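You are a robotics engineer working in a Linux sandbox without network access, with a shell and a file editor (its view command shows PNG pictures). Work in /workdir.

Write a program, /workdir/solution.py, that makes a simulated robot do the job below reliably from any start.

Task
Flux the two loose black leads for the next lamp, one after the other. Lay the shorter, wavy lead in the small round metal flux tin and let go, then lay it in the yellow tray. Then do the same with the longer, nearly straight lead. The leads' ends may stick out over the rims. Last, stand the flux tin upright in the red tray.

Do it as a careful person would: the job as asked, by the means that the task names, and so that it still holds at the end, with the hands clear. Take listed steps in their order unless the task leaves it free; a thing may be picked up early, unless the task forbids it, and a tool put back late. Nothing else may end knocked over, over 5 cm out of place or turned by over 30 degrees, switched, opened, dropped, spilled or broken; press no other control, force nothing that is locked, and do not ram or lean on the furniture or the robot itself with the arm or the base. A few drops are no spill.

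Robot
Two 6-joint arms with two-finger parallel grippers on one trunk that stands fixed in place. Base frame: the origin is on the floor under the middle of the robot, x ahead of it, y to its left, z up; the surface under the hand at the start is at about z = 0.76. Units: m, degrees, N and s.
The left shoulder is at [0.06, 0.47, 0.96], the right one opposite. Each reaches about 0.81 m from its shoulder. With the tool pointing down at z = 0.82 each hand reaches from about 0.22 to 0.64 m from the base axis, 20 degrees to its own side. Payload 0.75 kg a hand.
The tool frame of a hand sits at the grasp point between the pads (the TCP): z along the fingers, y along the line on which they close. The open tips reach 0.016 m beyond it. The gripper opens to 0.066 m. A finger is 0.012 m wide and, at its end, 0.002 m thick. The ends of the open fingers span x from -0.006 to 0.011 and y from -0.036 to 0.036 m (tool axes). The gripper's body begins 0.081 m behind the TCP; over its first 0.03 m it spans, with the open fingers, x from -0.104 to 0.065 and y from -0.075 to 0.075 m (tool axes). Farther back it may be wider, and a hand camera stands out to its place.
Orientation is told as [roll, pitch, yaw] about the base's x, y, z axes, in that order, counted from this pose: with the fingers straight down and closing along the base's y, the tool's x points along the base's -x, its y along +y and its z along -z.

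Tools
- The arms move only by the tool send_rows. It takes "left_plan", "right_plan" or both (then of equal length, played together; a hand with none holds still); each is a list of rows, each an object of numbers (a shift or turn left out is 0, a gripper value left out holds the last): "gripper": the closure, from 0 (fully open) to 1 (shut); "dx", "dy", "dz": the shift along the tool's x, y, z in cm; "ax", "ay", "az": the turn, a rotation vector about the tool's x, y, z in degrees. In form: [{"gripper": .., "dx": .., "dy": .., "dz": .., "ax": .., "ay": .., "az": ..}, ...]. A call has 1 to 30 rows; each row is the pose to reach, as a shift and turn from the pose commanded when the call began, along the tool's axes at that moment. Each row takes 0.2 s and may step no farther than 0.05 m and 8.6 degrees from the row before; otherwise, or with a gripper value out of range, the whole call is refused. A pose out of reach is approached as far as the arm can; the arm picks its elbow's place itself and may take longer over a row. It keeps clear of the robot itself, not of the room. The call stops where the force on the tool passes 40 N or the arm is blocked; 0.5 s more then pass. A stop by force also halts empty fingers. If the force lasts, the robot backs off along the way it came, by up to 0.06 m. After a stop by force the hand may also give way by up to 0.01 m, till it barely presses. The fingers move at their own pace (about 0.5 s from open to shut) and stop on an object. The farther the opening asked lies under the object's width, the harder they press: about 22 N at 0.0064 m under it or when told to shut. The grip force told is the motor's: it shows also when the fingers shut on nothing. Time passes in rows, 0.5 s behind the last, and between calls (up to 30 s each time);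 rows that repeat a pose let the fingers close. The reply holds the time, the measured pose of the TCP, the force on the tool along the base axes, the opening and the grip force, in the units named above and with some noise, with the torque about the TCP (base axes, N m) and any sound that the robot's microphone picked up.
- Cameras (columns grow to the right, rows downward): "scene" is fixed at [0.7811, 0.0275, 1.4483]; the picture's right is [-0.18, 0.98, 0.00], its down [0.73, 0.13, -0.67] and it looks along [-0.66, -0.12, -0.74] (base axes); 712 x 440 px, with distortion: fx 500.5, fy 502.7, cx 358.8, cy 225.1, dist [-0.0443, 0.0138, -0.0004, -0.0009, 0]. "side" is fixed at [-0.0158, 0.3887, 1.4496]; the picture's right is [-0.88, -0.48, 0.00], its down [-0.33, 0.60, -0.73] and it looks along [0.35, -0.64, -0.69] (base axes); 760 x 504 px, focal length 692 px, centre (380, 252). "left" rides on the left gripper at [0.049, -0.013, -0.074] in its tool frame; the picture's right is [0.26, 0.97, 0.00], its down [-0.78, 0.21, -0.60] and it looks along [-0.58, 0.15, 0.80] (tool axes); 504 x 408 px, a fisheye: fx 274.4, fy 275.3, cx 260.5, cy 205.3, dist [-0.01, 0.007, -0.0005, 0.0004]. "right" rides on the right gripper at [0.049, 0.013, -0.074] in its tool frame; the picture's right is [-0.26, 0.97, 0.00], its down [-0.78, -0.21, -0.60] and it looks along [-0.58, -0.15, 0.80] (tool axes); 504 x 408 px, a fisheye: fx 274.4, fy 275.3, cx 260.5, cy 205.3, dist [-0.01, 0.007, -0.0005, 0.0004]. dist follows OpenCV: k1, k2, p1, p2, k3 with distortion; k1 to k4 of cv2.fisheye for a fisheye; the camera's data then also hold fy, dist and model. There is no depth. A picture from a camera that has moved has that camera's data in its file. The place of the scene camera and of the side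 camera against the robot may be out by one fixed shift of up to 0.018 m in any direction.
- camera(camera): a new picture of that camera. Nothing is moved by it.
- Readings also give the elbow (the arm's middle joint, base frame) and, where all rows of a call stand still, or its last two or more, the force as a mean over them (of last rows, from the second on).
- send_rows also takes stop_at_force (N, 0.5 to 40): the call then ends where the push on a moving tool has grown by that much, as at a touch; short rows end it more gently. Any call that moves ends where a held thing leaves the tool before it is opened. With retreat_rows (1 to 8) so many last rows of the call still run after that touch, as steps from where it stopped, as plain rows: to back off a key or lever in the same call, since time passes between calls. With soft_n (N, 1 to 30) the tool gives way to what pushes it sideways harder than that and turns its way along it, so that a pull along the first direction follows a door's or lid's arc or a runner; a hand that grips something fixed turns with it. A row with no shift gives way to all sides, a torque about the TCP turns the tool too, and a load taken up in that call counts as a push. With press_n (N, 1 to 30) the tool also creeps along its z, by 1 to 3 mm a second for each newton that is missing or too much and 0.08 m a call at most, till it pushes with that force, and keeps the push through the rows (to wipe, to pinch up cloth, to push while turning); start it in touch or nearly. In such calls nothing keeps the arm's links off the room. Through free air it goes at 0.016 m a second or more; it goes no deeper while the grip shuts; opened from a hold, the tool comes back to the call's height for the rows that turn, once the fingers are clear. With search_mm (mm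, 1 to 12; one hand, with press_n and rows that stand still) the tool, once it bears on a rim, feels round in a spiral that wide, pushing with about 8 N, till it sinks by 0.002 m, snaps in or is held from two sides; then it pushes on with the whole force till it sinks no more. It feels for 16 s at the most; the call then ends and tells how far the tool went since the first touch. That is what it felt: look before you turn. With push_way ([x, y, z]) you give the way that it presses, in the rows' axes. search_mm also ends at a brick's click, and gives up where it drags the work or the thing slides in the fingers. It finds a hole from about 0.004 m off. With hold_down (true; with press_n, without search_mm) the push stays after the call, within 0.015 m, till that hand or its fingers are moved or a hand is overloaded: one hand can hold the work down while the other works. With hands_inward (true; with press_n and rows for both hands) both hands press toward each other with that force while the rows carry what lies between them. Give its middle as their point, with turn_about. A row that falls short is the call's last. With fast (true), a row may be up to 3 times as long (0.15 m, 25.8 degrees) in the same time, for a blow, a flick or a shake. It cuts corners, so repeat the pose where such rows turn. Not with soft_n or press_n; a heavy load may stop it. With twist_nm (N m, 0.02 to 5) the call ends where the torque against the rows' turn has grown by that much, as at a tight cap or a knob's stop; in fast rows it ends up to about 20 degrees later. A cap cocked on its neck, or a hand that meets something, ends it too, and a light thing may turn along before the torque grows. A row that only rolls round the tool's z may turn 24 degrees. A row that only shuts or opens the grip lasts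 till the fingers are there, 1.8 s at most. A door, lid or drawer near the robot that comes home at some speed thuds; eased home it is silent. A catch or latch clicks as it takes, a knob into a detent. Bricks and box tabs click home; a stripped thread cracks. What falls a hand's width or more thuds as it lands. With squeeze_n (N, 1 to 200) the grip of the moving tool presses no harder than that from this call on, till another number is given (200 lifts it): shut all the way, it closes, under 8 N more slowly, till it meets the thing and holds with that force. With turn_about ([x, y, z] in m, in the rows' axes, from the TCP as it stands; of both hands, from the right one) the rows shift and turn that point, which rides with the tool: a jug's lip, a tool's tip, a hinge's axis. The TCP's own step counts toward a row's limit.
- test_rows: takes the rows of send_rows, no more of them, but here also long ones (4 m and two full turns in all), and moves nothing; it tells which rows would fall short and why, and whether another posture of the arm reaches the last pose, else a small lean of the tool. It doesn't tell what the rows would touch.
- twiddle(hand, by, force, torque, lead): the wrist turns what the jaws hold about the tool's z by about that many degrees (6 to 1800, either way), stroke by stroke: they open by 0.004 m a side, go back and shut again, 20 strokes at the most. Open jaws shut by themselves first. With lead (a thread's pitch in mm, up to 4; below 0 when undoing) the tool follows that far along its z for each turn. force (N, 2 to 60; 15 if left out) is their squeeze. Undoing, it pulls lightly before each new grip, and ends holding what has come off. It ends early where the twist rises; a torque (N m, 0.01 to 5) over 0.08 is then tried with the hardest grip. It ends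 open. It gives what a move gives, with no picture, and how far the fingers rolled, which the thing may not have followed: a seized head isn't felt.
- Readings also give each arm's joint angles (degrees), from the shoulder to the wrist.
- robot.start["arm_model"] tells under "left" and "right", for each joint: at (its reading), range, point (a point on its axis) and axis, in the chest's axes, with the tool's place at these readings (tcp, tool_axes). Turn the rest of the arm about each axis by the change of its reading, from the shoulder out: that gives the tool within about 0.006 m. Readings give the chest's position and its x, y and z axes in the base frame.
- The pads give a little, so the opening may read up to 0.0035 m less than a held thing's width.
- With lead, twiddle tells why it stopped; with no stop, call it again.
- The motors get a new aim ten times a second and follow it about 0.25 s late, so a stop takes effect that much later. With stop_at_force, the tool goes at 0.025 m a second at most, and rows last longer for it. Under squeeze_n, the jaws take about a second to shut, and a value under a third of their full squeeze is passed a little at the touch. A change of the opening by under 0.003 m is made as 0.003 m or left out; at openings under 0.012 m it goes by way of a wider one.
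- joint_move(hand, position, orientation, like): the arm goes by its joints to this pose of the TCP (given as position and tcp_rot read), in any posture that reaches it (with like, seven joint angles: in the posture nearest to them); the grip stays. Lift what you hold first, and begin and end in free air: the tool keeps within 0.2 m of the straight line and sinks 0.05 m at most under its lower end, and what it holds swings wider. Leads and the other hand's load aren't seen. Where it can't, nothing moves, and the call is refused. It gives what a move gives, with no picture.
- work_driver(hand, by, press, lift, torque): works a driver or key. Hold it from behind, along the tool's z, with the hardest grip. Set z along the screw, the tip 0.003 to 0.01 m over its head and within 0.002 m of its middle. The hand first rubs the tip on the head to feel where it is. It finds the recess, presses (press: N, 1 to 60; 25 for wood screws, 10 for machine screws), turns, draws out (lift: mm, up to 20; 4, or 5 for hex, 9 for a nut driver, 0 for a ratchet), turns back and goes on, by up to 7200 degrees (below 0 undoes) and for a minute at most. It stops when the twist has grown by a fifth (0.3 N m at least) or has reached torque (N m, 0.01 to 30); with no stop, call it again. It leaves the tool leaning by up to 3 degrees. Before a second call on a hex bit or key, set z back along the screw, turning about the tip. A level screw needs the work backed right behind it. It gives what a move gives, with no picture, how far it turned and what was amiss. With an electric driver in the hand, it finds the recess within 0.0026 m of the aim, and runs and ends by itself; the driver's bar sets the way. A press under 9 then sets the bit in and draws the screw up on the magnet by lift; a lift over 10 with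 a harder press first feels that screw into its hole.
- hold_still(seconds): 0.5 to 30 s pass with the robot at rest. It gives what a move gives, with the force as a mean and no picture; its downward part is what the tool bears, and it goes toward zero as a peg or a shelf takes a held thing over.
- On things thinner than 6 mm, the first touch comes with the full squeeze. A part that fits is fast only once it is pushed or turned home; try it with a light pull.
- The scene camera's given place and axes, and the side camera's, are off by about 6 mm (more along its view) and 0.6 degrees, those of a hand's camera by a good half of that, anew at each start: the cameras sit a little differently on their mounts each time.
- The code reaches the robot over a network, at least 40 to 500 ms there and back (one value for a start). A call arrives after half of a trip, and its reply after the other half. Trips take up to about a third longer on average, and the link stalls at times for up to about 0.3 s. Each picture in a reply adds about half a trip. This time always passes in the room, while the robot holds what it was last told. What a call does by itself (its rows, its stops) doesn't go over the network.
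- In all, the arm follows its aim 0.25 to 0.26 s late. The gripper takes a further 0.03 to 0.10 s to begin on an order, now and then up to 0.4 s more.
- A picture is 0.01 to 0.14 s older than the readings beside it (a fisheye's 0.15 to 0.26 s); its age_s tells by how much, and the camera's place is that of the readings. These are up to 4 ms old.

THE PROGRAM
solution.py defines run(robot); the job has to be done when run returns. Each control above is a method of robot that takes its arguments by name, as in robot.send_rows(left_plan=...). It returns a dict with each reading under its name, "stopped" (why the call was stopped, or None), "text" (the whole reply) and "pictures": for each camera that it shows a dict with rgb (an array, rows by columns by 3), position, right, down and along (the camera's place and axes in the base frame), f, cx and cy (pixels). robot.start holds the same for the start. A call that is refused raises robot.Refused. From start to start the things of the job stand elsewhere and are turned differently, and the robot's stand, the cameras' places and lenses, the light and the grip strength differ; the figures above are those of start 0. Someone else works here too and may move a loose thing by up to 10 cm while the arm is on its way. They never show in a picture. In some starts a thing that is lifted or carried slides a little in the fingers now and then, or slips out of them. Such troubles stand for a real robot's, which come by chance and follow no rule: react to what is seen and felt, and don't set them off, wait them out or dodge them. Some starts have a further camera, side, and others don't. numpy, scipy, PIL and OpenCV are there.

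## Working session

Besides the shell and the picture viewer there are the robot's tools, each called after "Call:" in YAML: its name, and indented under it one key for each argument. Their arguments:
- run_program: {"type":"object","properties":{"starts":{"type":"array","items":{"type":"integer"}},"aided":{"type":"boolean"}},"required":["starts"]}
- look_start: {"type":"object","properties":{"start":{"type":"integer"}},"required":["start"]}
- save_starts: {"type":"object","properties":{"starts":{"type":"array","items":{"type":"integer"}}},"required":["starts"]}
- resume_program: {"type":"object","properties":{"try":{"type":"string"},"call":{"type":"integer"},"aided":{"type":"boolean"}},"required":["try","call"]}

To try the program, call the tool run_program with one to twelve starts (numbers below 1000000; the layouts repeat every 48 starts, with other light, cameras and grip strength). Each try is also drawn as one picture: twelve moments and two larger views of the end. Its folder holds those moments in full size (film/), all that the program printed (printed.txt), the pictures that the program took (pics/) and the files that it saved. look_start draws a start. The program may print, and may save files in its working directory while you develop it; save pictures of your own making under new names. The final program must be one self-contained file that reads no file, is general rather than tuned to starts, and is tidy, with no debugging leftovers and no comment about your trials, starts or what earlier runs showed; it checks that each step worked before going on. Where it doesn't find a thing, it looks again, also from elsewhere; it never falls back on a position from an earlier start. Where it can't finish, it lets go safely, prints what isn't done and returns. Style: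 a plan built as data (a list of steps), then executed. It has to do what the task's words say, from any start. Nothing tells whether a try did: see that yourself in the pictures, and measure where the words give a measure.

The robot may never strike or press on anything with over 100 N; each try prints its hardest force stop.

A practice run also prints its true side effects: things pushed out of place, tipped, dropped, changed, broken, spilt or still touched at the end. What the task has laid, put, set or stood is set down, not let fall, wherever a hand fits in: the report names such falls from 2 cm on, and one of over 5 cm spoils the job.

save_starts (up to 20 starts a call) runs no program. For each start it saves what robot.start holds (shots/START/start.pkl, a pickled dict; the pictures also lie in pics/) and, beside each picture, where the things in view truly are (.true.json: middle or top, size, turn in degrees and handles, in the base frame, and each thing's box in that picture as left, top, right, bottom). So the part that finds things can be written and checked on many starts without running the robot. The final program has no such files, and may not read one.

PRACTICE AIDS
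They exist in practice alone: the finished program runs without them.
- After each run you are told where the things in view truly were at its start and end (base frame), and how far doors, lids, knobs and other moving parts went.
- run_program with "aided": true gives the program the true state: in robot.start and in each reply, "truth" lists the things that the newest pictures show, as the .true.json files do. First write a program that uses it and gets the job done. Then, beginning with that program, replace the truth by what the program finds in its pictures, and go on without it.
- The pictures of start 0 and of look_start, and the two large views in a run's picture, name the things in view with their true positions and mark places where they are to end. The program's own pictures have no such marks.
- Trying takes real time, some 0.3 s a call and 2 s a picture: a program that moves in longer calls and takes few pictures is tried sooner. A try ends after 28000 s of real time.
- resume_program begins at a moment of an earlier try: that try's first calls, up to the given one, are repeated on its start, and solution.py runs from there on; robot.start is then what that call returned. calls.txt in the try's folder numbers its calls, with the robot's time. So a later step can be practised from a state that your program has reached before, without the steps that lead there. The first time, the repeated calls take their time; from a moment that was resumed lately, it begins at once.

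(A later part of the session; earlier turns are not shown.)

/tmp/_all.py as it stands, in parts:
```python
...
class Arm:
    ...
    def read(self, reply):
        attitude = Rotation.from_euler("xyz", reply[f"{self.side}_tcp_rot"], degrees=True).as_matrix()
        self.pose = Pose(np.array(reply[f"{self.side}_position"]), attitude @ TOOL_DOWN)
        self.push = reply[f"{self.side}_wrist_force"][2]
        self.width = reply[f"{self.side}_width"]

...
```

```bash
cd /workdir && cat src/f_job.py src/z_debug.py
```

```text
# ---------------------------------------------------------------- doing the job

@dataclass
class Step:
    thing: object
    target: object

    def __str__(self):
        return f"the {self.thing.name} into the {self.target.name}"


class Job:
    ATTEMPTS = 6
    GRIPPED = (0.0008, 0.009)
    CARRY_HEIGHT, FREE_HEIGHT = BENCH + 0.041, BENCH + 0.065
    SEARCH_POINTS = [(0.3, -0.02), (0.3, -0.18), (0.3, -0.32), (0.45, -0.28), (0.46, -0.12), (0.46, 0.05), (0.44, 0.2),
                     (0.3, 0.16)]

    def __init__(self, robot, leads, containers):
        self.robot, self.leads, self.containers = robot, leads, containers
        self.troubles = (Failed, robot.Refused)
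        self.arms = [Arm(robot, side) for side in ("left", "right")]
        self.arm, self.load, self.hold = None, None, None
        pictures = robot.start["pictures"]
        self.fixed_cameras = [name for name in ("scene", "side") if name in pictures]
        views = [View(pictures[name]) for name in self.fixed_cameras] + [arm.view_of(pictures[arm.side]) for arm in self.arms]
        for thing in containers + leads:
            thing.pose = next(iter(self.sight(thing, views)), None)

    def obstacles(self, thing):
        return [container for container in self.containers if container is not thing and container.pose is not None]

    def engage(self, arm):
        if arm is not self.arm:
            for other in self.arms:
                if other is not arm:
                    other.park()
            self.arm = arm

    def clear_hands(self):
        for arm in self.arms:
            arm.park()
        self.arm = None

    def cleared(self, way):
        """Poses shifted off the base plate and raised, till the hand and its load pass over everything."""
        outline, height = fingers(Arm.OPEN), self.FREE_HEIGHT
        if self.load is not None:
            outline, height = np.vstack([fingers(0.0), self.hold.apply(self.load.body)]), self.CARRY_HEIGHT
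        leads = [lead for lead in self.leads if lead is not self.load and lead.pose is not None]
        shifts = []
        for pose in way:
            x, _, z = pose.apply(outline).min(0)
            shift = np.array([max(PLATE_EDGE + 0.016 - x, 0), 0, 0])
            over = rise_needed(pose.apply(np.vstack([outline, HAND_BODY])) + shift, leads, 0.015) + 0.01
            shifts.append(shift + max(height - z, over, 0) * UP)
        return [pose.shifted(np.max(shifts[max(i - 1, 0):i + 2], 0)) for i, pose in enumerate(way)]

    def across(self, goal):
        return self.cleared([self.arm.pose] + self.arm.way(self.arm.pose, goal, stride=0.9))

    def travel(self, goal, opening=Arm.OPEN):
        """Takes the empty hand up, across and down."""
        self.arm.move(*self.across(goal), goal, opening=opening)

    # ---- finding

    def overview(self):
        return [View(self.robot.camera(camera=name)["pictures"][name]) for name in self.fixed_cameras]

    @staticmethod
    def sight(thing, views):
        """Rough poses of a thing, the likeliest first. Places on which cameras agree count most."""
        sightings = [thing.find(view, WORK_AREA) for view in views]
        sightings = sorted((s for s in sightings if s.quality > thing.GOOD - 0.15 and s.seen > 0.25
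                            and FarCorners.walls(s.pose.p)[0] > 0), key=Sighting.worth, reverse=True)
        places = []
        while sightings:
            same = [s for s in sightings if length(s.pose.p - sightings[0].pose.p) < 0.06]
            sightings = [s for s in sightings if length(s.pose.p - same[0].pose.p) >= 0.06]
            weights = [s.worth() ** 4 for s in same]
            places.append((sum(weights), Pose(np.average([s.pose.p for s in same], 0, weights), same[0].pose.R)))
        return [pose for _, pose in sorted(places, key=lambda place: -place[0])]

    def likely_places(self, thing):
        """Where a thing was last, then where the fixed cameras see it, then where a search with the hands does."""
        if thing.pose is not None:
            yield thing.pose
        self.clear_hands()
        yield from self.sight(thing, self.overview())
        for x, y in self.SEARCH_POINTS:
            self.travel(self.viewpoint(self.arms, np.array([x, y, BENCH]), np.arange(0, 360, 15), 0.14))
            yield from self.sight(thing, [self.arm.look()])

    def viewpoint(self, arms, point, yaws, height):
        """Engages the arm that sees a point best, and gives the pose from which it does."""
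        choice = min((best_viewpoint(arm, point, yaws, height) for arm in arms),
                     key=lambda choice: choice.cost + 5 * (choice.arm is not self.arm))
        self.engage(choice.arm)
        return choice.tool

    def glance(self, view):
        """Takes the poses of the containers that a close view shows well."""
        for container in self.obstacles(self.load):
            sighting = container.find(view, box_around(container.pose.p, 0.12))
            stayed = length(sighting.pose.p - container.pose.p) < 0.03
            if sighting.quality > container.GOOD + (0 if stayed else 0.15) and sighting.seen > 0.45:
                container.pose = sighting.pose

    def inspect(self, thing, arms):
        """Measures a thing from close by, and tells whether it was at its supposed place."""
        for _ in range(2):
            supposed = thing.pose
            tool = self.viewpoint(arms, supposed.p, thing.view_yaws(), 0.07)
            views = []
            for sidestep in (SIDESTEP, -SIDESTEP) if thing.STEREO else (0,):
                self.travel(tool.shifted(sidestep * tool.R[:, 1]))
                views.insert(0, self.arm.look())
            self.glance(views[0])
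            sighting = thing.examine(views, self.obstacles(thing))
            if sighting.quality < thing.GOOD or sighting.seen < 0.3:
                return False
            thing.pose = sighting.pose
            if sighting.seen > 0.7 and length(thing.pose.p - supposed.p) < 0.04:
                break
        thing.witness = self.arm
        return True

    def locate(self, thing):
        if thing.witness is None:
            for thing.pose in self.likely_places(thing):
                if self.inspect(thing, self.arms):
                    return
            thing.pose = None
            raise Failed(f"the {thing.name} is nowhere to be seen")

    def free_spot(self, thing, near):
        """The roomiest place in the middle of the bench, close to a point."""
        x, y = combinations(np.arange(0.29, 0.46, 0.01), np.arange(-0.25, 0.16, 0.01))
        points = np.c_[x, y, np.full_like(x, BENCH)]
        room = np.min([np.full_like(x, 0.05)] + [obstacle.walls(points)[0] for obstacle in self.obstacles(thing)], 0)
        return FreeSpot(Pose(points[(room - 0.15 * length(points - near)).argmax()], np.eye(3)))

    # ---- handling

    @staticmethod
    def moved_along(tool, before, after):
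        """A pose of the tool, moved on the level as a thing has been."""
        rotation = turn(2, wrap(heading(after.R[:, 0]) - heading(before.R[:, 0]), 180))
        return Pose(before.p + (after.p - before.p) * [1, 1, 0] + rotation @ (tool.p - before.p), rotation @ tool.R)

    def choose_grip(self, thing, target):
        """A grip, as measured by the hand that is to make it."""
        grip = best_grip(self.arms, thing, target, self.obstacles(thing))
        if grip.arm not in (None, thing.witness):
            if not self.inspect(thing, [grip.arm]):
                raise Failed(f"the {thing.name} isn't where it was")
            grip = best_grip([grip.arm], thing, target, self.obstacles(thing))
        return grip

    def take(self, thing, grip):
        arm, before = grip.arm, thing.pose
        self.engage(arm)
        self.travel(grip.tool.raised(0.04), grip.opening)
        sighting = thing.follow(arm.look())
        if sighting.quality < thing.GOOD - 0.15 or length(sighting.pose.p - before.p) > 0.02:
            raise Failed(f"the {thing.name} isn't where it was")
        thing.pose, thing.witness = sighting.pose, None
        tool = self.moved_along(grip.tool, before, thing.pose)
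        arm.move(tool.raised(0.02))
        arm.move(tool.raised(0.01))
        arm.sink(arm.pose.p[2] - tool.p[2] + 0.012 * grip.grounded)
        arm.grip(0.0)
        self.load, self.hold = thing, grip.tool.inverse() @ before
        self.check_load()
        self.carry(arm.pose)

    def check_load(self):
        thing = self.load
        thing.pose = self.arm.pose @ self.hold
        if not self.GRIPPED[0] < self.arm.width < self.GRIPPED[1]:
            self.load = None
            raise Failed(f"the {thing.name} isn't in the fingers")

    def carry(self, goal):
        """Carries the load low over everything, till it hangs over a goal."""
        self.arm.move(*self.across(goal))
        self.check_load()

    def choose_release(self, target):
        release = best_release(self.arm, self.load, self.hold, target, self.obstacles(self.load))
        if release.cost >= IMPOSSIBLE:
            raise Failed(f"the {self.arm.side} hand can't reach where the {self.load.name} has to go")
        return release

    def deliver(self, target):
        """Takes the load to its target, which is measured once more on arrival, and lays it in."""
        for _ in range(4):
            release, before = self.choose_release(target), target.pose
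            self.carry(release.tool.shifted(-0.03 * release.tool.R[:, 0] * [1, 1, 0]))
            view = self.arm.look()
            if self.load.STANDS:
                view.hide(self.load.pose.apply(self.load.body))
            self.glance(view)
            sighting = target.follow(view)
            if sighting.quality < target.GOOD or sighting.seen < 0.3:
                target.witness = None
                target.pose = next(iter(self.sight(target, self.overview())), target.pose)
                continue
            target.pose = sighting.pose
            if length(target.pose.p - before.p) < 0.015:
                release.tool = self.moved_along(release.tool, before, target.pose)
                return self.lay_down(release)
        raise Failed(f"the {target.name} isn't where it was")

    def lay_down(self, release):
        arm = self.arm
        self.carry(release.tool)
        arm.move(release.tool.raised(0.009))
        arm.sink(arm.pose.p[2] - release.tool.p[2] + (0.012 if release.grounded else -0.001))
        self.check_load()
        self.load = None
        self.withdraw(release.opening)

    def withdraw(self, opening):
        self.arm.grip(opening)
        back = self.arm.pose.shifted(-0.02 * self.arm.pose.R[:, 2])
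        self.arm.move(back, back.raised(max(0.0, self.FREE_HEIGHT + 0.03 - back.p[2])))

    def transfer(self, thing, target):
        """Takes a thing to its target, or, where no hand reaches both, to a place between them."""
        grip = self.choose_grip(thing, target)
        if grip.arm is not None:
            self.take(thing, grip)
            return self.deliver(target)
        spot = self.free_spot(thing, (thing.pose.p + target.pose.p) / 2)
        grip = self.choose_grip(thing, spot)
        if grip.arm is None:
            raise Failed(f"no hand reaches the {thing.name}")
        self.take(thing, grip)
        self.lay_down(self.choose_release(spot))

    def set_down(self):
        if self.load is not None:
            self.check_load()
            self.lay_down(self.choose_release(self.free_spot(self.load, self.arm.pose.p)))

    def draw_back(self):
        self.load = None
        if self.arm is not None and self.arm.pose.p[2] < self.FREE_HEIGHT + 0.02:
            self.withdraw(max(self.arm.width, NARROW))

    def attempt(self, *actions):
        """Does each of the actions as far as it goes."""
        for action in actions:
            try:
                action()
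            except self.troubles as trouble:
                print(f"While letting go: {trouble}.")

    def perform(self, step):
        """Goes on till the step's thing is seen to lie in its target, and tells whether that came about."""
        thing, target = step.thing, step.target
        for attempt in range(self.ATTEMPTS + 1):
            try:
                for container in self.containers:
                    if container is target or container.pose is None:
                        self.locate(container)
                self.locate(thing)
                if thing.lies_in(target):
                    return True
                if attempt < self.ATTEMPTS:
                    self.transfer(thing, target)
            except self.troubles as trouble:
                print(f"Taking {step}: {trouble}.")
                thing.witness = None
                self.attempt(self.set_down, self.draw_back)
        return False


def run(robot):
    wavy = Lead("wavy lead", [
        [-70.3, 1.0, 2.9], [-59.1, -3.4, 0.8], [-46.6, -8.2, -0.9], [-29.9, -12.7, -1.2], [-15.7, -13.4, -1.0],
        [-1.8, -10.7, 0.2], [11.9, -4.8, 1.4], [19.7, 1.9, 0.8], [22.9, 9.6, -0.8], [28.4, 15.1, -1.4],
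        [40.5, 14.5, -1.3], [51.1, 9.9, 1.2], [57.4, 6.8, 3.1], [67.6, 1.0, 5.0]], balance_mm=(5, -1, 0))
    straight = Lead("straight lead", [
        [-89.5, -4.1, -0.6], [-66.9, -1.1, -0.8], [-37.2, 2.3, -1.0], [-11.4, 3.7, -1.1], [14.2, 3.7, -1.2],
        [40.6, 2.1, -1.1], [63.2, -0.6, -0.3], [73.3, -1.9, 0.3], [89.5, -4.1, 1.1]], balance_mm=(9, 3, -1))
    tin, yellow_tray, red_tray = Tin("flux tin"), Tray("yellow tray", hue=48), Tray("red tray", hue=2)
    plan = [
        Step(wavy, tin),
        Step(wavy, yellow_tray),
        Step(straight, tin),
        Step(straight, yellow_tray),
        Step(tin, red_tray),
    ]
    job = Job(robot, [wavy, straight], [tin, yellow_tray, red_tray])
    undone = list(plan)
    while undone and job.perform(undone[0]):
        undone.pop(0)
    if not undone:
        lasting = list({step.thing: step for step in plan}.values())[:-1]
        for step in lasting:
            step.thing.witness = None
        undone = [step for step in lasting if not job.perform(step)]
    job.attempt(*(arm.park for arm in job.arms))
    print("Not done: " + "; ".join(map(str, undone)) + "." if undone else "All done.")


# ---- development logging (not part of the final program)
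import pickle as _pk, time as _time, traceback as _tb
np.set_printoptions(suppress=True, linewidth=220, precision=4)
_S = dict(robot=None, truth={}, n=0, t=0.0, calls=0, pics=0, views=[], job=None)
_NAMES = {'wavy lead': 'threaded housing wire', 'straight lead': 'connector lead', 'flux tin': 'flux tin', 'yellow tray': 'yellow parts tray', 'red tray': 'red scrap tray'}
def _log(*a):
    with open('log.txt', 'a') as f: print(f"[{_S['calls']:3d} {_S['t']:5.1f}]", *a, file=f)
def _ps(p): return f"({p.p[0]*1000:.0f},{p.p[1]*1000:.0f},{p.p[2]*1000:.1f}) rpy{Rotation.from_matrix(p.R).as_euler('xyz', degrees=True).round(0)}"
def _ts(p): return _ps(Pose(p.p, p.R @ TOOL_DOWN))
def _tr(th):
    t = _S['truth'].get(_NAMES.get(th.name))
    return '' if t is None else f"TRUE {(np.array(t['centre'])*1000).round(0)} yaw {t.get('yaw')} tilt {t.get('tilt')} z {t.get('foot_top_z')}"
class _Robot:
    def __init__(self, r): self._r = r; self.start = r.start; self.Refused = r.Refused; self._note(r.start)
    def _note(self, reply):
        _S['t'] = reply.get('t', _S['t'])
        if reply.get('pictures'): _S['truth'] = {t['name']: t for t in reply.get('truth') or []}
    def __getattr__(self, name):
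        f = getattr(self._r, name)
        def g(**kw):
            reply = f(**kw); _S['calls'] += 1; self._note(reply)
            if name == 'camera': _S['pics'] += 1
            if name == 'send_rows':
                extra = [k for k in reply if not k.startswith(('left_', 'right_', 'chest')) and k not in ('t', 'text', 'stopped', 'pictures', 'truth') and 'joints allow' not in k]
                if extra or reply['stopped'] or 'short' in reply['text']: _log('   REPLY', reply['stopped'], {k: reply[k] for k in extra})
            return reply
        return g
def _draw(view, thing, pose, tag):
    im = np.ascontiguousarray(np.asarray(view.lens['rgb'])[:, :, ::-1])
    if view.fisheye:
        cs, _ = cv2.findContours((view.clear > 0.5).astype(np.uint8), cv2.RETR_LIST, cv2.CHAIN_APPROX_SIMPLE); cv2.drawContours(im, cs, -1, (255, 128, 0), 1)
    for th, po, col in [(c, c.pose, (255, 255, 0)) for c in _S['job'].containers if c.pose is not None and c is not thing] + [(thing, pose, (0, 255, 0))]:
        if isinstance(th, Tray):
            pts = np.c_[np.array([[1, 1], [1, -1], [-1, -1], [-1, 1], [1, 1]]) * th.HALF, np.zeros(5)]; pts = np.vstack([np.linspace(a, b, 10) for a, b in zip(pts, pts[1:])])
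        else: pts = th.body[:48:2] if isinstance(th, Tin) else th.body[::4]
        for p in view.project(po.apply(pts)):
            if np.all(abs(p) < 5000): cv2.circle(im, (int(round(p[0])), int(round(p[1]))), 1, col, -1)
    _S['n'] += 1; name = f"v{_S['n']:02d}"
    cv2.putText(im, f'{name} {tag}', (4, 16), 0, 0.5, (0, 255, 255), 2); cv2.imwrite(name + '.jpg', im, [cv2.IMWRITE_JPEG_QUALITY, 92])
    return name
def _pack(v): return dict(lens={k: x for k, x in v.lens.items() if k != 'rgb'}, png=cv2.imencode('.png', np.asarray(v.lens['rgb']))[1], eye=v.eye, clear=np.packbits(v.clear > 0.5))
def _wrap_seeing(cls, name):
    f = getattr(cls, name)
    def g(self, views, *a):
        t0 = _time.process_time(); before = self.pose; s = f(self, views, *a); vs = views if isinstance(views, list) else [views]
        n = _draw(vs[0], self, s.pose, f'{name} {self.name} q{s.quality:.2f} s{s.seen:.2f}')
        _S['views'].append(dict(id=n, kind=name, thing=self.name, before=(before.p, before.R), after=(s.pose.p, s.pose.R), views=[_pack(v) for v in vs], truth=_S['truth'],
                                containers={c.name: (c.pose.p, c.pose.R) for c in _S['job'].containers if c.pose is not None}))
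        _log(f'  {n} {name} {self.name} q{s.quality:.2f} s{s.seen:.2f} {_ps(s.pose)} d{((s.pose.p-before.p)*1000).round(0)} {_time.process_time()-t0:.1f}s', _tr(self))
        return s
    setattr(cls, name, g)
for _c in (Lead, Container):
    for _n in ('examine', 'follow'): _wrap_seeing(_c, _n)
def _wrap(cls, name, pre=None, post=None):
    f = getattr(cls, name)
    def g(self, *a, **k):
        if pre: pre(self, *a, **k)
        r = f(self, *a, **k)
        if post: post(self, r, *a, **k)
        return r
    setattr(cls, name, g)
def _follow_post(arm, r, way, opening=None):
    if way:
        e = (arm.pose.p - way[-1].p) * 1000
        if length(e) > 3: _log(f'   move {arm.side[0]} n={len(way)} err {e.round(1)} at {_ts(arm.pose)} q{arm.joints(arm.pose).round(0)}')
_wrap(Arm, 'follow', post=_follow_post)
_trace = []
_wrap(Arm, 'send', post=lambda a, r, *x, **k: _trace.append(f'{a.pose.p[2]*1000:.1f}/{a.push:.0f}'))
_wrap(Arm, 'sink', pre=lambda a, d: (_trace.clear(), _trace.append(f'{a.pose.p[2]*1000:.1f}/{a.push:.0f}')), post=lambda a, r, d: _log(f'   sink {d*1000:.0f} touch={r} tipz={a.pose.apply(FINGERTIP)[2]*1000:.1f}', ' '.join(_trace)))
_wrap(Arm, 'grip', post=lambda a, r, o: _log(f'   grip {o} -> {a.width} push {a.push} z {a.pose.p[2]*1000:.1f}'))
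_wrap(Job, 'perform', pre=lambda j, s: _log(f'STEP {s}'), post=lambda j, r, s: _log(f' result {r}'))
_wrap(Job, 'take', pre=lambda j, th, g: _log(f' take {g.arm.side} cost {g.cost:.1f} {_ts(g.tool)} open {g.opening} grounded {g.grounded} anchor {((th.pose.inverse() @ g.tool).apply(FINGERTIP)*1000).round(0)}'))
_wrap(Job, 'lay_down', pre=lambda j, r: _log(f' lay cost {r.cost:.1f} {_ts(r.tool)} open {r.opening} thing {_ps(r.tool @ j.hold)} width {j.arm.width}'))
_wrap(Job, '__init__', pre=lambda j, *a: _S.update(job=j), post=lambda j, r, robot, leads, cs: [_log(f'start {t.name}', None if t.pose is None else _ps(t.pose)) for t in leads + cs])
_finit = Failed.__init__
def _failed(self, *a): _finit(self, *a); _log(' FAILED', *a)
Failed.__init__ = _failed
_run = run
def run(robot):
    t0 = _time.time()
    try: _run(_Robot(robot))
    except Exception: _log(_tb.format_exc()); raise
    finally:
        _pk.dump(_S['views'], open('views.pkl', 'wb')); print(f"calls {_S['calls']} pics {_S['pics']} t {_S['t']} real {_time.time()-t0:.0f}")
```

```bash
cd /workdir && ls runs dev && cat dev/lib.py dev/lg.sh dev/vm.py dev/t11.py
```

```text
dev:
__pycache__
an1.py
arm0.py
build.sh
cam.py
exp.py
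finger.pkl
fitfinger.py
fitfinger2.py
fitfinger3.py
kin.py
lead_s.pkl
lead_w.pkl
leadfit.py
leadview.py
lg.sh
lib.py
m.png
m2.png
mont.py
ms.png
mw.png
o.txt
t1.py
t10.py
t11.py
t2.py
t3.py
t4.py
t5.py
t6.py
t7.py
t8.py
t9.py
tincrops.py
vm.py

runs:
003_start0
004_start0
005_start0
005_start5
005_start9
006_start13
006_start14
007_start0
008_start0
009_start0
010_start0
010_start1
010_start10
010_start2
010_start29
010_start3
import glob,sys
sys.path.insert(0,'/workdir/dev')
import cam as C
from mont import mont
_src=''.join(open(f).read() for f in sorted(glob.glob('/workdir/src/[a-y]_*.py')))
open('/tmp/_all.py','w').write(_src)
exec(compile(_src,'/tmp/_all.py','exec'))
np.set_printoptions(suppress=True,linewidth=200,precision=4)
WAVY=[[-70.3,1.0,2.9],[-59.1,-3.4,0.8],[-46.6,-8.2,-0.9],[-29.9,-12.7,-1.2],[-15.7,-13.4,-1.0],[-1.8,-10.7,0.2],[11.9,-4.8,1.4],[19.7,1.9,0.8],[22.9,9.6,-0.8],[28.4,15.1,-1.4],[40.5,14.5,-1.3],[51.1,9.9,1.2],[57.4,6.8,3.1],[67.6,1.0,5.0]]
STRAIGHT=[[-89.5,-4.1,-0.6],[-66.9,-1.1,-0.8],[-37.2,2.3,-1.0],[-11.4,3.7,-1.1],[14.2,3.7,-1.2],[40.6,2.1,-1.1],[63.2,-0.6,-0.3],[73.3,-1.9,0.3],[89.5,-4.1,1.1]]
def things():
    return {'threaded housing wire':Lead('wavy',WAVY,(5,-1,0)),'connector lead':Lead('straight',STRAIGHT,(11,3,0)),'flux tin':Tin('tin'),'yellow parts tray':Tray('yellow',48),'red scrap tray':Tray('red',2)}
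YOFF={'threaded housing wire':-3.7,'connector lead':166,'flux tin':0,'yellow parts tray':0,'red scrap tray':0}
def draw(im,view,thing,pose,col=(0,255,0),s=1):
    if isinstance(thing,Tray):
        pts=np.array([[1,1],[1,-1],[-1,-1],[-1,1],[1,1]])*thing.HALF; pts=np.c_[pts,np.zeros(5)]
        pts=np.vstack([np.linspace(a,b,10) for a,b in zip(pts,pts[1:])])
    elif isinstance(thing,Tin): pts=thing.body[:48]
    else: pts=thing.body[::2]
    for p in view.project(pose.apply(pts)):
        if np.all(abs(p)<5000): cv2.circle(im,(int(round(p[0]*s+(s-1)/2)),int(round(p[1]*s+(s-1)/2))),1,col,-1)
def unpack(d):
    lens=dict(d['lens']); lens['rgb']=cv2.imdecode(d['png'],1)
    v=View(lens); v.eye=d['eye']; v.clear=np.unpackbits(d['clear'])[:v.clear.size].reshape(v.clear.shape).astype(np.float32); return v
def tin_crop(v,tin,pose,label,size=210,half=0.052):
    u=v.project(pose.p[None]-0.008*UP)[0]; r=half/v.pixel_size(pose.p); s=size/(2*r)
    M=np.array([[s,0,size/2-s*u[0]],[0,s,size/2-s*u[1]]])
    im=cv2.warpAffine(np.ascontiguousarray(np.asarray(v.lens['rgb'])[:,:,::-1]),M,(size,size),flags=cv2.INTER_CUBIC)
    for (pts,_),col in zip(tin.rings(v,pose),((255,0,255),(0,255,0))):
        for p in v.project(pts[::2]):
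            q=M@np.r_[p,1]
            if np.all(abs(q)<5000): cv2.circle(im,(int(round(q[0])),int(round(q[1]))),1,col,-1)
    cv2.putText(im,label,(2,12),0,0.42,(0,255,255),1); return im
import pickle
TRUENAME={'wavy lead':'threaded housing wire','straight lead':'connector lead','flux tin':'flux tin','yellow tray':'yellow parts tray','red tray':'red scrap tray'}
def entries(pattern='0[01]*',names=('wavy lead','straight lead'),kinds=('examine','follow')):
    for f in sorted(glob.glob(f'/workdir/runs/{pattern}/views.pkl')):
        for e in pickle.load(open(f,'rb')):
            if e['thing'] in names and e['kind'] in kinds:
                e['tag']=f.split('/')[-2].replace('_start','s')+e['id']; yield e
def containers_of(e):
    T=things(); out=[]
    for n,p in e['containers'].items():
        c=T[TRUENAME[n]]; c.pose=Pose(*p); out.append(c)
    return out
def correct(e,pose):
    t=e['truth'].get(TRUENAME[e['thing']])
    if t is None: return False
    ye=min(abs(wrap(heading(pose.R[:,0])-t['yaw']-s*YOFF[TRUENAME[e['thing']]],180)) for s in (1,-1))
    return bool(length(pose.p[:2]-t['centre'][:2])<0.024 and ye<16)
#!/bin/sh
# lg.sh RUN from to : compact log
grep -v "   move " /workdir/runs/$1/log.txt | sed -e 's/^\[ */[/' | awk -F'[][ ]+' -v a=${2:-0} -v b=${3:-9999} '$2>=a && $2<=b' | sed -e 's/  */ /g' -e 's/rpy\[ */[/g' -e 's/\. / /g' -e 's/\.\]/]/g' -e 's/ lead / /' | cut -c1-${4:-190}
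import sys,glob
sys.path.insert(0,'/workdir/dev')
from mont import *
d=glob.glob('/workdir/runs/'+sys.argv[1]+'*')[0]
fs=sorted(glob.glob(d+'/v*.jpg'))
if len(sys.argv)>2:
    ids=[]
    for a in sys.argv[2].split(','):
        ids+=list(range(int(a.split('-')[0]),int(a.split('-')[-1])+1))
    fs=[f for f in fs if int(f.split('/v')[-1][:-4]) in ids]
n=len(fs); cols=min(n,4 if n<=16 else 6)
mont(fs,cols,'/workdir/dev/m.png',float(sys.argv[3]) if len(sys.argv)>3 else (1 if n<=3 else 0.8 if n<=16 else 0.55))
from lib import *
T=things()
def feats(self,view,pose):
    pose=fit_pose(pose, partial(self.measure, view), (0.002, 0.002), (0.002, 0.002, 0.0005, 0.3, 0.3, 0.5))
    near=np.array([-0.0007,0,0.0007]); pts,tan=self.at(pose,self.sheath); across=view.across(pts,tan)
    (l,s0),(a,s1),(b,s2)=(view.profiles(pts,across,near+k*0.0036) for k in (0,-1,1))
    seen=(s0&s1&s2).all(1); l,a,b=(x.max(-1) for x in (l,a,b))
    lo=((np.minimum(a,b)-l)/(np.minimum(a,b)+25)).max(1)[seen]; hi=((np.maximum(a,b)-l)/(np.maximum(a,b)+25)).max(1)[seen]
    if not seen.any(): return 'unseen'
    reds=[]
    for core in self.cores:
        red,shown=self.red_profile(view,*self.at(pose,np.linspace(*core,5)[1:-1])); reds.append(red.mean() if shown.all() else np.nan)
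    _,dark,shown=self.dark_profiles(view,*self.at(pose,self.plug),[-0.0018,0.0018],0.009); plug=dark.min(1).mean() if shown.all() else np.nan
    beyond=pose.apply(self.beyond); _,dark,shown=self.dark_profiles(view,beyond,np.repeat(beyond[[2,5]]-beyond[[0,3]],3,0),near)
    by=(dark*shown).max(1).reshape(2,3).mean(1)
    return f"s{seen.mean():.2f} lo{np.percentile(lo,[10,30,50]).round(2)} hi{np.percentile(hi,[10,50]).round(2)} val{np.percentile(l[seen].min(1),[10,50,90]).round()} red{np.round(reds,2)} plug{plug:.2f} by{by.round(2)}"
rows=[]
for e in entries():
    th=T[TRUENAME[e['thing']]]; pose=Pose(*e['after']); v=unpack(e['views'][0])
    rows.append((correct(e,pose),e['kind'][0],e['tag'],e['thing'][0],feats(th,v,pose).replace('  ',' ').replace('0.','.')))
for r in sorted(rows,key=lambda r:(r[0],r[1])):
    if r[1]=='e' and (not r[0] or hash(r[2])%2==0 or 's10' in r[2]): print(int(r[0]),*r[2:])
```

```bash
cd /workdir && cat dev/t4.py dev/t1.py; ls runs/010*; ls shots/3 shots/3/pics; python -c "
import json,glob
f=sorted(glob.glob('shots/3/pics/*.true.json'))[0]; print(f); print(open(f).read()[:3000])"
```

```text
from lib import *
import time,types
def setup(i):
    s=C.start(i); T=C.truth(i); th=things()
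    robot=types.SimpleNamespace(start=s); arms=[Arm(robot,k) for k in ('left','right')]
    for n,t in th.items():
        c=np.array(T[n]['centre']); R=turn(2,T[n]['yaw']+YOFF[n])
        t.pose=Pose(np.array([c[0],c[1],{'flux tin':.783,'yellow parts tray':.788,'red scrap tray':.788}.get(n,0.763)]),R)
    return arms,list(th.values())
def lean(t): return np.degrees(np.arccos(-t.R[2,2]))
if __name__=='__main__':
  for i in range(int(sys.argv[1]),int(sys.argv[2])):
    arms,(w,s,tin,yel,red)=setup(i); line=f'{i:2d}'; t0=time.time()
    for thing,target in ((w,tin),(w,yel),(s,tin),(s,yel),(tin,red)):
        obs=[c for c in (tin,yel,red) if c is not thing]
        g=best_grip(arms,thing,target,obs)
        if g.arm is None: line+=' |   NONE'; thing.pose=Pose(target.pose.p+[0,0,0.002],thing.pose.R); continue
        hold=g.tool.inverse()@thing.pose; r=best_release(g.arm,thing,hold,target,obs)
        thing.pose=r.tool@hold
        line+=f' | {g.arm.side[0]} {g.cost-r.cost:4.1f}+{r.cost:4.1f} {lean(g.tool):2.0f}>{lean(r.tool):2.0f} o{g.opening*1000:.0f} z{(thing.pose.p[2]-.76)*1000:2.0f}'
    print(line,round(time.time()-t0,1),flush=True)
from lib import *
import time,pickle
name=sys.argv[1]; good=[];bad=[]
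for i in range(int(sys.argv[2]),int(sys.argv[3])):
    s=C.start(i); T=C.truth(i); line=f'{i:2d}'
    for cam in ('scene','side','left','right'):
        if cam not in s['pictures']: line+=' |'+' '*22; continue
        v=View(s['pictures'][cam]); th=things()[name]
        if v.fisheye:
            P=Pose(np.array(s[cam+'_position']),Rotation.from_euler('xyz',s[cam+'_tcp_rot'],degrees=True).as_matrix()@TOOL_DOWN)
            for side in (-1,1): v.hide(P.apply(on_finger(np.vstack([FINGER_OUTLINE,FINGER_CORNERS]),side,0.066)))
        t0=time.time(); r=th.find(v,WORK_AREA); dt=time.time()-t0
        e=(r.pose.p[:2]-T[name]['centre'][:2])*1000
        line+=f' | {e[0]:4.0f} {e[1]:4.0f} q{r.quality:5.2f} s{r.seen:.1f}'
        (good if length(e)<45 else bad).append(round(r.quality,2))
    print(line,f'{dt:.2f}',flush=True)
print(sorted(good)[:20],sorted(bad)[-20:])
runs/010_start0:
calls.txt
film
film.png
log.txt
pics
printed.txt
solution.py
v01.jpg
v02.jpg
v03.jpg
v04.jpg
v05.jpg
v06.jpg
v07.jpg
v08.jpg
v09.jpg
v10.jpg
v11.jpg
v12.jpg
v13.jpg
v14.jpg
v15.jpg
v16.jpg
v17.jpg
v18.jpg
v19.jpg
v20.jpg
v21.jpg
v22.jpg
v23.jpg
v24.jpg
v25.jpg
v26.jpg
v27.jpg
v28.jpg
views.pkl

runs/010_start1:
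calls.txt
film
film.png
log.txt
pics
printed.txt
solution.py
v01.jpg
v02.jpg
v03.jpg
v04.jpg
v05.jpg
v06.jpg
v07.jpg
v08.jpg
v09.jpg
v10.jpg
v11.jpg
v12.jpg
v13.jpg
v14.jpg
v15.jpg
v16.jpg
v17.jpg
v18.jpg
v19.jpg
v20.jpg
v21.jpg
v22.jpg
views.pkl

runs/010_start10:
calls.txt
film
film.png
log.txt
pics
printed.txt
solution.py
v01.jpg
v02.jpg
v03.jpg
v04.jpg
v05.jpg
v06.jpg
v07.jpg
v08.jpg
v09.jpg
v10.jpg
v11.jpg
v12.jpg
v13.jpg
v14.jpg
v15.jpg
v16.jpg
v17.jpg
v18.jpg
v19.jpg
v20.jpg
v21.jpg
v22.jpg
v23.jpg
v24.jpg
v25.jpg
v26.jpg
v27.jpg
v28.jpg
v29.jpg
v30.jpg
v31.jpg
v32.jpg
v33.jpg
v34.jpg
v35.jpg
v36.jpg
v37.jpg
v38.jpg
v39.jpg
v40.jpg
v41.jpg
v42.jpg
v43.jpg
v44.jpg
v45.jpg
v46.jpg
v47.jpg
v48.jpg
v49.jpg
v50.jpg
v51.jpg
v52.jpg
v53.jpg
v54.jpg
v55.jpg
v56.jpg
views.pkl

runs/010_start2:
calls.txt
film
film.png
log.txt
pics
printed.txt
solution.py
v01.jpg
v02.jpg
v03.jpg
v04.jpg
v05.jpg
v06.jpg
v07.jpg
v08.jpg
v09.jpg
v10.jpg
v11.jpg
v12.jpg
v13.jpg
v14.jpg
v15.jpg
v16.jpg
v17.jpg
v18.jpg
v19.jpg
v20.jpg
v21.jpg
v22.jpg
v23.jpg
v24.jpg
views.pkl

runs/010_start29:
calls.txt
film
film.png
log.txt
pics
printed.txt
solution.py
v01.jpg
v02.jpg
v03.jpg
v04.jpg
v05.jpg
v06.jpg
v07.jpg
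v08.jpg
v09.jpg
v10.jpg
v11.jpg
v12.jpg
v13.jpg
v14.jpg
v15.jpg
v16.jpg
v17.jpg
v18.jpg
v19.jpg
v20.jpg
v21.jpg
v22.jpg
v23.jpg
v24.jpg
v25.jpg
v26.jpg
views.pkl

runs/010_start3:
calls.txt
film
film.png
log.txt
pics
printed.txt
solution.py
v01.jpg
v02.jpg
v03.jpg
v04.jpg
v05.jpg
v06.jpg
v07.jpg
v08.jpg
v09.jpg
v10.jpg
v11.jpg
v12.jpg
v13.jpg
v14.jpg
v15.jpg
v16.jpg
v17.jpg
v18.jpg
v19.jpg
v20.jpg
v21.jpg
v22.jpg
v23.jpg
v24.jpg
v25.jpg
v26.jpg
v27.jpg
v28.jpg
v29.jpg
v30.jpg
views.pkl
shots/3:
pics
start.pkl

shots/3/pics:
000_left.json
000_left.png
000_left.true.json
000_right.json
000_right.png
000_right.true.json
000_scene.json
000_scene.png
000_scene.true.json
000_side.json
000_side.png
000_side.true.json
shots/3/pics/000_left.true.json
{"time_s": 0.0, "things": [{"name": "threaded housing wire", "centre": [0.292, -0.057, 0.764], "size": [0.135, 0.017, 0.053], "yaw": 144.0, "tilt": 0, "foot_top_z": [0.759, 0.769], "box": [90, -60, 199, 44]}, {"name": "flux tin", "centre": [0.402, -0.116, 0.771], "size": [0.065, 0.065, 0.023], "yaw": 105.0, "tilt": 0, "foot_top_z": [0.76, 0.783], "box": [42, 55, 109, 129]}, {"name": "yellow parts tray", "centre": [0.446, 0.054, 0.774], "size": [0.14, 0.1, 0.028], "yaw": 172.0, "tilt": 0, "foot_top_z": [0.76, 0.788], "box": [158, 81, 284, 216]}, {"name": "connector lead", "centre": [0.455, -0.305, 0.762], "size": [0.177, 0.048, 0.007], "yaw": -127.0, "tilt": 0, "foot_top_z": [0.759, 0.765], "box": [-49, 46, 41, 174]}, {"name": "red scrap tray", "centre": [0.51, -0.13, 0.774], "size": [0.14, 0.1, 0.028], "yaw": -90.0, "tilt": 0, "foot_top_z": [0.76, 0.788], "box": [21, 118, 111, 163]}, {"name": "board offcut", "centre": [0.331, 0.163, 0.761], "size": [0.068, 0.005, 0.001], "yaw": -124.0, "tilt": 0, "foot_top_z": [0.76, 0.761], "box": [324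, 52, 362, 105]}, {"name": "board offcut", "centre": [0.322, 0.181, 0.761], "size": [0.048, 0.005, 0.001], "yaw": -96.0, "tilt": 0, "foot_top_z": [0.76, 0.761], "box": [342, 64, 381, 89]}, {"name": "board offcut", "centre": [0.299, 0.199, 0.761], "size": [0.018, 0.005, 0.001], "yaw": 173.0, "tilt": 0, "foot_top_z": [0.76, 0.761], "box": [376, 55, 393, 74]}, {"name": "insulation scrap", "centre": [0.342, 0.212, 0.761], "size": [0.02, 0.002, 0.002], "yaw": -122.0, "tilt": 0, "foot_top_z": [0.76, 0.762]}, {"name": "long-nose pliers", "centre": [0.524, 0.177, 0.766], "size": [0.084, 0.15, 0.012], "yaw": -90.0, "tilt": 0, "foot_top_z": [0.76, 0.772], "box": [277, 165, 304, 258]}, {"name": "long-nose pliers handle", "centre": [0.49, 0.185, 0.766], "moves": "turns", "axis": [0.0, 0.0, -1.0], "pivot": [0.543, 0.186, 0.766], "now": 0.0, "shut_open": [14.0, 0.0], "box": [291, 160, 325, 257]}, {"name": "wire stripper handle", "centre": [0.347, 0.261, 0.765], "moves": "turns", "axis": [0.01, 0.0, 1.0], "pivot": [0.397, 0.305, 0.764], "now": -0.0, "shut_open": [38.0, 0.0], "box": [389, 81, 426, 180]}, {"name": "wire stripper", "centre": [0.412, 0.262, 0.764], "size": [0.13, 0.048, 0.008], "yaw": -88.0, "tilt": 0, "foot_top_z": [0.76, 0.768], "box": [334, 155, 430, 181]}, {"name": "bag of black screws", "centre": [0.474, 0.235, 0.773], "corners": [[0.5, 0.204, 0.768], [0.497, 0.265, 0.765], [0.437, 0.257, 0.769], [0.445, 0.206, 0.774]], "top_z": 0.789, "box": [315, 175, 377, 264]}, {"name": "board offcut", "centre": [0.323, 0.277, 0.761], "size": [0.069, 0.005, 0.001], "yaw": -176.0, "tilt": 6, "foot_top_z": [0.76, 0.762], "box": [413, 78, 446, 129]}, {"name": "tester switch", "centre": [0.592, -0.31, 0.786], "handles": [[0.588, -0.31, 0.785]], "moves": "turns", "axis": [0.0, 1.0, 0.0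], "pivot": [0.596, -0.31, 0.787], "now": -11.0, "shut_open": [-11.0, 11.0]}]}
```

```bash
cd /workdir/dev && sh lg.sh 010_start3 0 200 230; sed -n 105,130p ../runs/010_start3/calls.txt | cut -c1-220; cat ../runs/010_start3/printed.txt
```

```text
[0 0.0] start wavy (287,-63,763.0) [0 -1 139]
[0 0.0] start straight (446,-309,762.9) [-0 -2 39]
[0 0.0] start flux tin (394,-122,783.0) [0 -0 -0]
[0 0.0] start yellow tray (431,52,788.0) [0 0 172]
[0 0.0] start red tray (502,-137,788.0) [0 0 92]
[0 0.0] STEP the wavy into the flux tin
[3 14.2] v01 examine flux tin q0.98 s1.00 (398,-122,783.0) [-0 -0 -0] d[0 0 0] 0.1s TRUE [ 402 -116 771] yaw 105.0 tilt 0 z [0.76, 0.783]
[7 20.5] v02 examine wavy q0.94 s1.00 (292,-62,762.3) [0 -3 140] d[ 4 1 -1] 0.2s TRUE [292 -57 764] yaw 144.0 tilt 0 z [0.759, 0.769]
[7 20.5] take right cost 17.1 (296,-53,777.0) [0 0 -16] open 0.022 grounded True anchor [ 6 -8 -3]
[9 26.8] v03 follow wavy q0.89 s0.94 (294,-62,762.2) [0 -3 140] d[ 2 0 -0] 0.0s TRUE [292 -57 764] yaw 144.0 tilt 0 z [0.759, 0.769]
[18 37.4] sink 23 touch=True tipz=758.9 788.4/4 785.9/4 783.6/6 781.0/6 778.4/5 776.6/4 775.8/8 775.9/-2
[19 39.1] grip 0.0 -> 0.0036 push 0.2 z 776.2
[22 43.9] v04 follow flux tin q0.98 s0.81 (401,-121,783.0) [-0 -0 -0] d[ 0 0 -0] 0.1s TRUE [ 402 -116 771] yaw 105.0 tilt 0 z [0.76, 0.783]
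[22 43.9] lay cost 16.1 (409,-118,800.8) [-1 -2 -36] open 0.022 thing (403,-126,786.2) [0 0 120] width 0.0036
[28 51.8] sink 5 touch=False tipz=784.2 807.1/5 805.4/6 803.6/6 802.6/5 801.3/5
[29 54.4] grip 0.022 -> 0.0218 push 1.0 z 801.0
[34 60.3] v05 examine wavy q0.78 s1.00 (398,-122,787.0) [36 20 124] d[-5 4 0] 1.0s TRUE [ 400 -121 786] yaw 126.0 tilt 0 z [0.76, 0.813]
[34 60.3] result True
[34 60.3] STEP the wavy into the yellow tray
[36 65.0] v06 examine yellow tray q0.93 s0.88 (444,49,788.0) [0 0 175] d[0 0 0] 0.1s TRUE [446 54 774] yaw 172.0 tilt 0 z [0.76, 0.788]
[36 65.0] take right cost 21.8 (407,-119,790.5) [-7 -0 -44] open 0.022 grounded False anchor [ 5 -13 -6]
[38 70.3] v07 follow wavy q0.91 s1.00 (401,-124,786.8) [36 19 122] d[ 4 -1 -0] 0.0s TRUE [ 400 -121 786] yaw 126.0 tilt 0 z [0.76, 0.813]
[45 78.8] sink 10 touch=False tipz=773.1 800.5/4 798.4/5 796.8/5 793.6/4 792.8/6 790.0/4
[46 80.4] grip 0.0 -> 0.003 push 4.2 z 789.0
[50 93.8] v08 follow yellow tray q0.89 s0.49 (442,45,788.0) [0 0 167] d[0 0 0] 0.1s TRUE [446 54 774] yaw 172.0 tilt 0 z [0.76, 0.788]
[50 93.8] lay cost 20.6 (430,41,783.7) [-21 13 159] open 0.022 thing (438,48,783.6) [53 9 -28] width 0.003
[57 103.2] sink 8 touch=False tipz=770.7 792.7/4 791.3/5 789.7/4 786.9/5 787.1/4 785.2/4
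[58 105.3] grip 0.022 -> 0.0218 push -0.1 z 785.1
[63 111.0] v09 examine wavy q0.74 s1.00 (441,49,775.5) [83 13 -36] d[ 1 -1 -10] 1.2s TRUE [437 55 780] yaw -40.0 tilt 0 z [0.764, 0.796]
[63 111.0] result True
[63 111.0] STEP the straight into the flux tin
[67 121.1] v10 examine straight q1.00 s1.00 (448,-303,762.5) [0 3 39] d[ 2 6 -0] 0.2s TRUE [ 455 -305 762] yaw -127.0 tilt 0 z [0.759, 0.765]
[67 121.1] take right cost 17.4 (449,-297,777.0) [0 0 39] open 0.022 grounded True anchor [ 1 4 -2]
[69 125.9] v11 follow straight q0.92 s1.00 (450,-305,762.4) [0 3 38] d[ 3 -1 -0] 0.0s TRUE [ 455 -305 762] yaw -127.0 tilt 0 z [0.759, 0.765]
[79 137.5] sink 23 touch=True tipz=759.8 787.8/6 785.3/5 784.1/5 781.8/6 779.9/5 778.7/6 776.9/7 776.8/12 776.8/-3
[80 139.2] grip 0.0 -> 0.0026 push 0.2 z 776.9
[82 144.6] REPLY stopped in row 13 (right hand): the held thing left the tool; the commanded pose is now the measured one {'stopped in row 13 (right hand)': 'the held thing left the tool; the commanded pose is now the measured one
[82 144.6] FAILED the right arm was stopped: stopped in row 13 (right hand): the held thing left the tool; the commanded pose is now the measured one
[82 144.6] FAILED the straight isn't in the fingers
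[83 146.3] grip 0.014 -> 0.0139 push 1.1 z 822.1
[88 151.4] v12 examine straight q0.87 s1.00 (421,-139,761.8) [118 1 79] d[ 8 -36 -46] 1.1s TRUE [ 420 -136 776] yaw -85.0 tilt 0 z [0.762, 0.789]
[92 157.1] v13 examine straight q0.84 s1.00 (419,-143,781.3) [113 -2 79] d[-1 -5 19] 1.1s TRUE [ 420 -136 776] yaw -85.0 tilt 0 z [0.762, 0.789]
[92 157.1] take right cost 16.0 (422,-131,800.0) [0 0 80] open 0.022 grounded True anchor [ 9 2 -0]
[94 164.9] v14 follow straight q0.74 s0.85 (418,-146,781.3) [113 -2 79] d[-1 -2 0] 0.0s TRUE [ 420 -136 776] yaw -85.0 tilt 0 z [0.762, 0.789]
[106 179.1] sink 21 touch=False tipz=771.3 808.6/5 806.0/5 805.2/4 802.8/5 799.3/5 798.4/5 796.6/5 794.4/5 792.2/5 790.0/6 788.3/6
[107 180.8] grip 0.0 -> 0.0046 push 6.2 z 788.0
[110 184.3] v15 follow flux tin q0.80 s0.60 (373,-83,783.0) [0 0 0] d[-29 42 0] 0.1s TRUE [379 -83 803] yaw 128.0 tilt 13 z [0.781, 0.824]
[112 187.8] v16 follow flux tin q0.62 s0.58 (333,-61,783.0) [0 0 0] d[-40 22 -0] 0.1s TRUE [336 -56 802] yaw 157.0 tilt 13 z [0.781, 0.824]
[114 187.8] FAILED the right hand can't reach where the straight has to go
[114 187.8] lay cost 18.2 (359,-46,785.9) [0 2 111] open 0.022 thing (363,-59,767.5) [113 0 110] width 0.0026
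[123 201.0] sink 10 touch=False tipz=770.4 797.2/8 796.6/10 795.3/10 793.4/9 790.7/9 790.0/10 787.9/9 787.3/9
[124 203.5] grip 0.022 -> 0.0224 push 0.5 z 787.2
[125 205.2] grip 0.0224 -> 0.0224 push 0.1 z 787.0
[128 215.6] v17 examine flux tin q0.57 s1.00 (459,163,783.0) [-0 -0 -0] d[-25 26 -0] 0.1s TRUE [331 -52 771] yaw 158.0 tilt 0 z [0.76, 0.783]
[133 226.6] v18 examine flux tin q0.96 s1.00 (328,-61,783.0) [-0 0 -0] d[0 0 0] 0.1s TRUE [331 -52 771] yaw 158.0 tilt 0 z [0.76, 0.783]
[137 233.8] v19 examine straight q0.98 s1.00 (359,-47,761.9) [112 2 109] d[-6 10 -7] 1.0s TRUE [360 -48 775] yaw -56.0 tilt 0 z [0.763, 0.787]
[137 233.8] take right cost 20.6 (342,-1,777.0) [0 0 110] open 0.022 grounded True anchor [45 -0 -0]
[139 240.8] v20 follow straight q0.92 s0.61 (364,-50,761.9) [112 2 109] d[ 5 -3 -0] 0.0s TRUE [360 -48 775] yaw -56.0 tilt 0 z [0.763, 0.787]
[149 252.5] sink 22 touch=True tipz=758.8 786.9/5 784.3/5 783.4/5 780.8/5 780.3/5 777.7/4 776.0/4 775.5/10 775.8/-1
[150 254.2] grip 0.0 -> 0.0 push 0.2 z 776.0
[150 254.2] FAILED the straight isn't in the fingers
[151 256.1] grip 0.014 -> 0.0139 push -0.2 z 776.1
[156 262.0] v21 examine straight q0.96 s1.00 (359,-47,761.9) [110 2 108] d[-4 3 1] 1.0s TRUE [360 -48 775] yaw -56.0 tilt 0 z [0.763, 0.787]
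[156 262.0] take right cost 20.7 (344,-1,777.0) [0 0 109] open 0.022 grounded True anchor [45 -0 -0]
[158 268.7] v22 follow straight q0.92 s0.64 (364,-48,761.9) [110 2 109] d[ 5 -0 0] 0.0s TRUE [360 -48 775] yaw -56.0 tilt 0 z [0.763, 0.787]
[169 281.5] sink 24 touch=True tipz=758.5 788.8/4 786.5/4 782.7/3 781.1/3 779.6/4 777.6/4 777.2/5 775.5/6 775.5/9 775.5/1
[170 283.2] grip 0.0 -> 0.0 push 0.0 z 775.4
[170 283.2] FAILED the straight isn't in the fingers
[171 285.3] grip 0.014 -> 0.0142 push -1.2 z 775.5
[176 291.3] v23 examine straight q0.94 s1.00 (362,-51,761.9) [103 -4 -73] d[-3 -6 2] 1.0s TRUE [362 -48 774] yaw -58.0 tilt 0 z [0.76, 0.787]
[176 291.3] take right cost 19.6 (367,-56,780.5) [17 -9 104] open 0.022 grounded True anchor [7 2 2]
[178 298.5] v24 follow straight q0.73 s1.00 (363,-54,761.9) [103 -4 -73] d[ 2 -3 -0] 0.0s TRUE [362 -48 774] yaw -58.0 tilt 0 z [0.76, 0.787]
[186 307.9] sink 23 touch=True tipz=767.4 791.5/4 788.8/4 786.1/5 785.9/5 784.6/7 784.2/10 784.1/1
[187 309.6] grip 0.0 -> 0.003 push 0.8 z 787.6
[190 313.4] v25 follow flux tin q0.53 s0.60 (299,-31,783.0) [-0 -0 -0] d[-35 28 -0] 0.1s TRUE [294 -35 802] yaw -169.0 tilt 12 z [0.782, 0.823]
[192 313.4] FAILED the right hand can't reach where the straight has to go
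[192 313.4] lay cost 19.0 (318,-29,785.6) [-0 -13 111] open 0.022 thing (318,-21,767.4) [120 -0 -70] width 0.003
[200 325.4] sink 8 touch=False tipz=769.1 794.9/8 793.7/9 792.1/8 791.2/10 789.2/10 788.0/12 786.6/12
105 178.1 s send_rows
106 179.1 s send_rows
107 180.8 s send_rows
108 182.3 s send_rows
109 184.3 s send_rows
110 184.5 s camera
111 187.8 s send_rows
112 188.0 s camera
113 188.6 s camera
114 188.9 s camera
115 192.0 s send_rows
116 193.4 s send_rows
117 194.5 s send_rows
118 195.6 s send_rows
119 196.7 s send_rows
120 197.8 s send_rows
121 198.8 s send_rows
122 199.9 s send_rows
123 201.0 s send_rows
124 203.5 s send_rows
125 205.2 s send_rows
126 211.1 s send_rows
127 215.6 s send_rows
128 215.8 s camera
129 220.4 s send_rows
130 220.6 s camera
Taking the straight lead into the flux tin: the right arm was stopped: stopped in row 13 (right hand): the held thing left the tool; the commanded pose is now the measured one.
While letting go: the straight lead isn't in the fingers.
Taking the straight lead into the flux tin: the right hand can't reach where the straight lead has to go.
While letting go: row 1 steps farther than a row can; nothing moved.
While letting go: row 1 steps farther than a row can; nothing moved.
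Taking the straight lead into the flux tin: the straight lead isn't in the fingers.
Taking the straight lead into the flux tin: the straight lead isn't in the fingers.
Taking the straight lead into the flux tin: the right hand can't reach where the straight lead has to go.
Taking the straight lead into the flux tin: the straight lead isn't where it was.
Not done: the straight lead into the flux tin; the straight lead into the yellow tray; the flux tin into the red tray.
calls 223 pics 49 t 377.2 real 518
```

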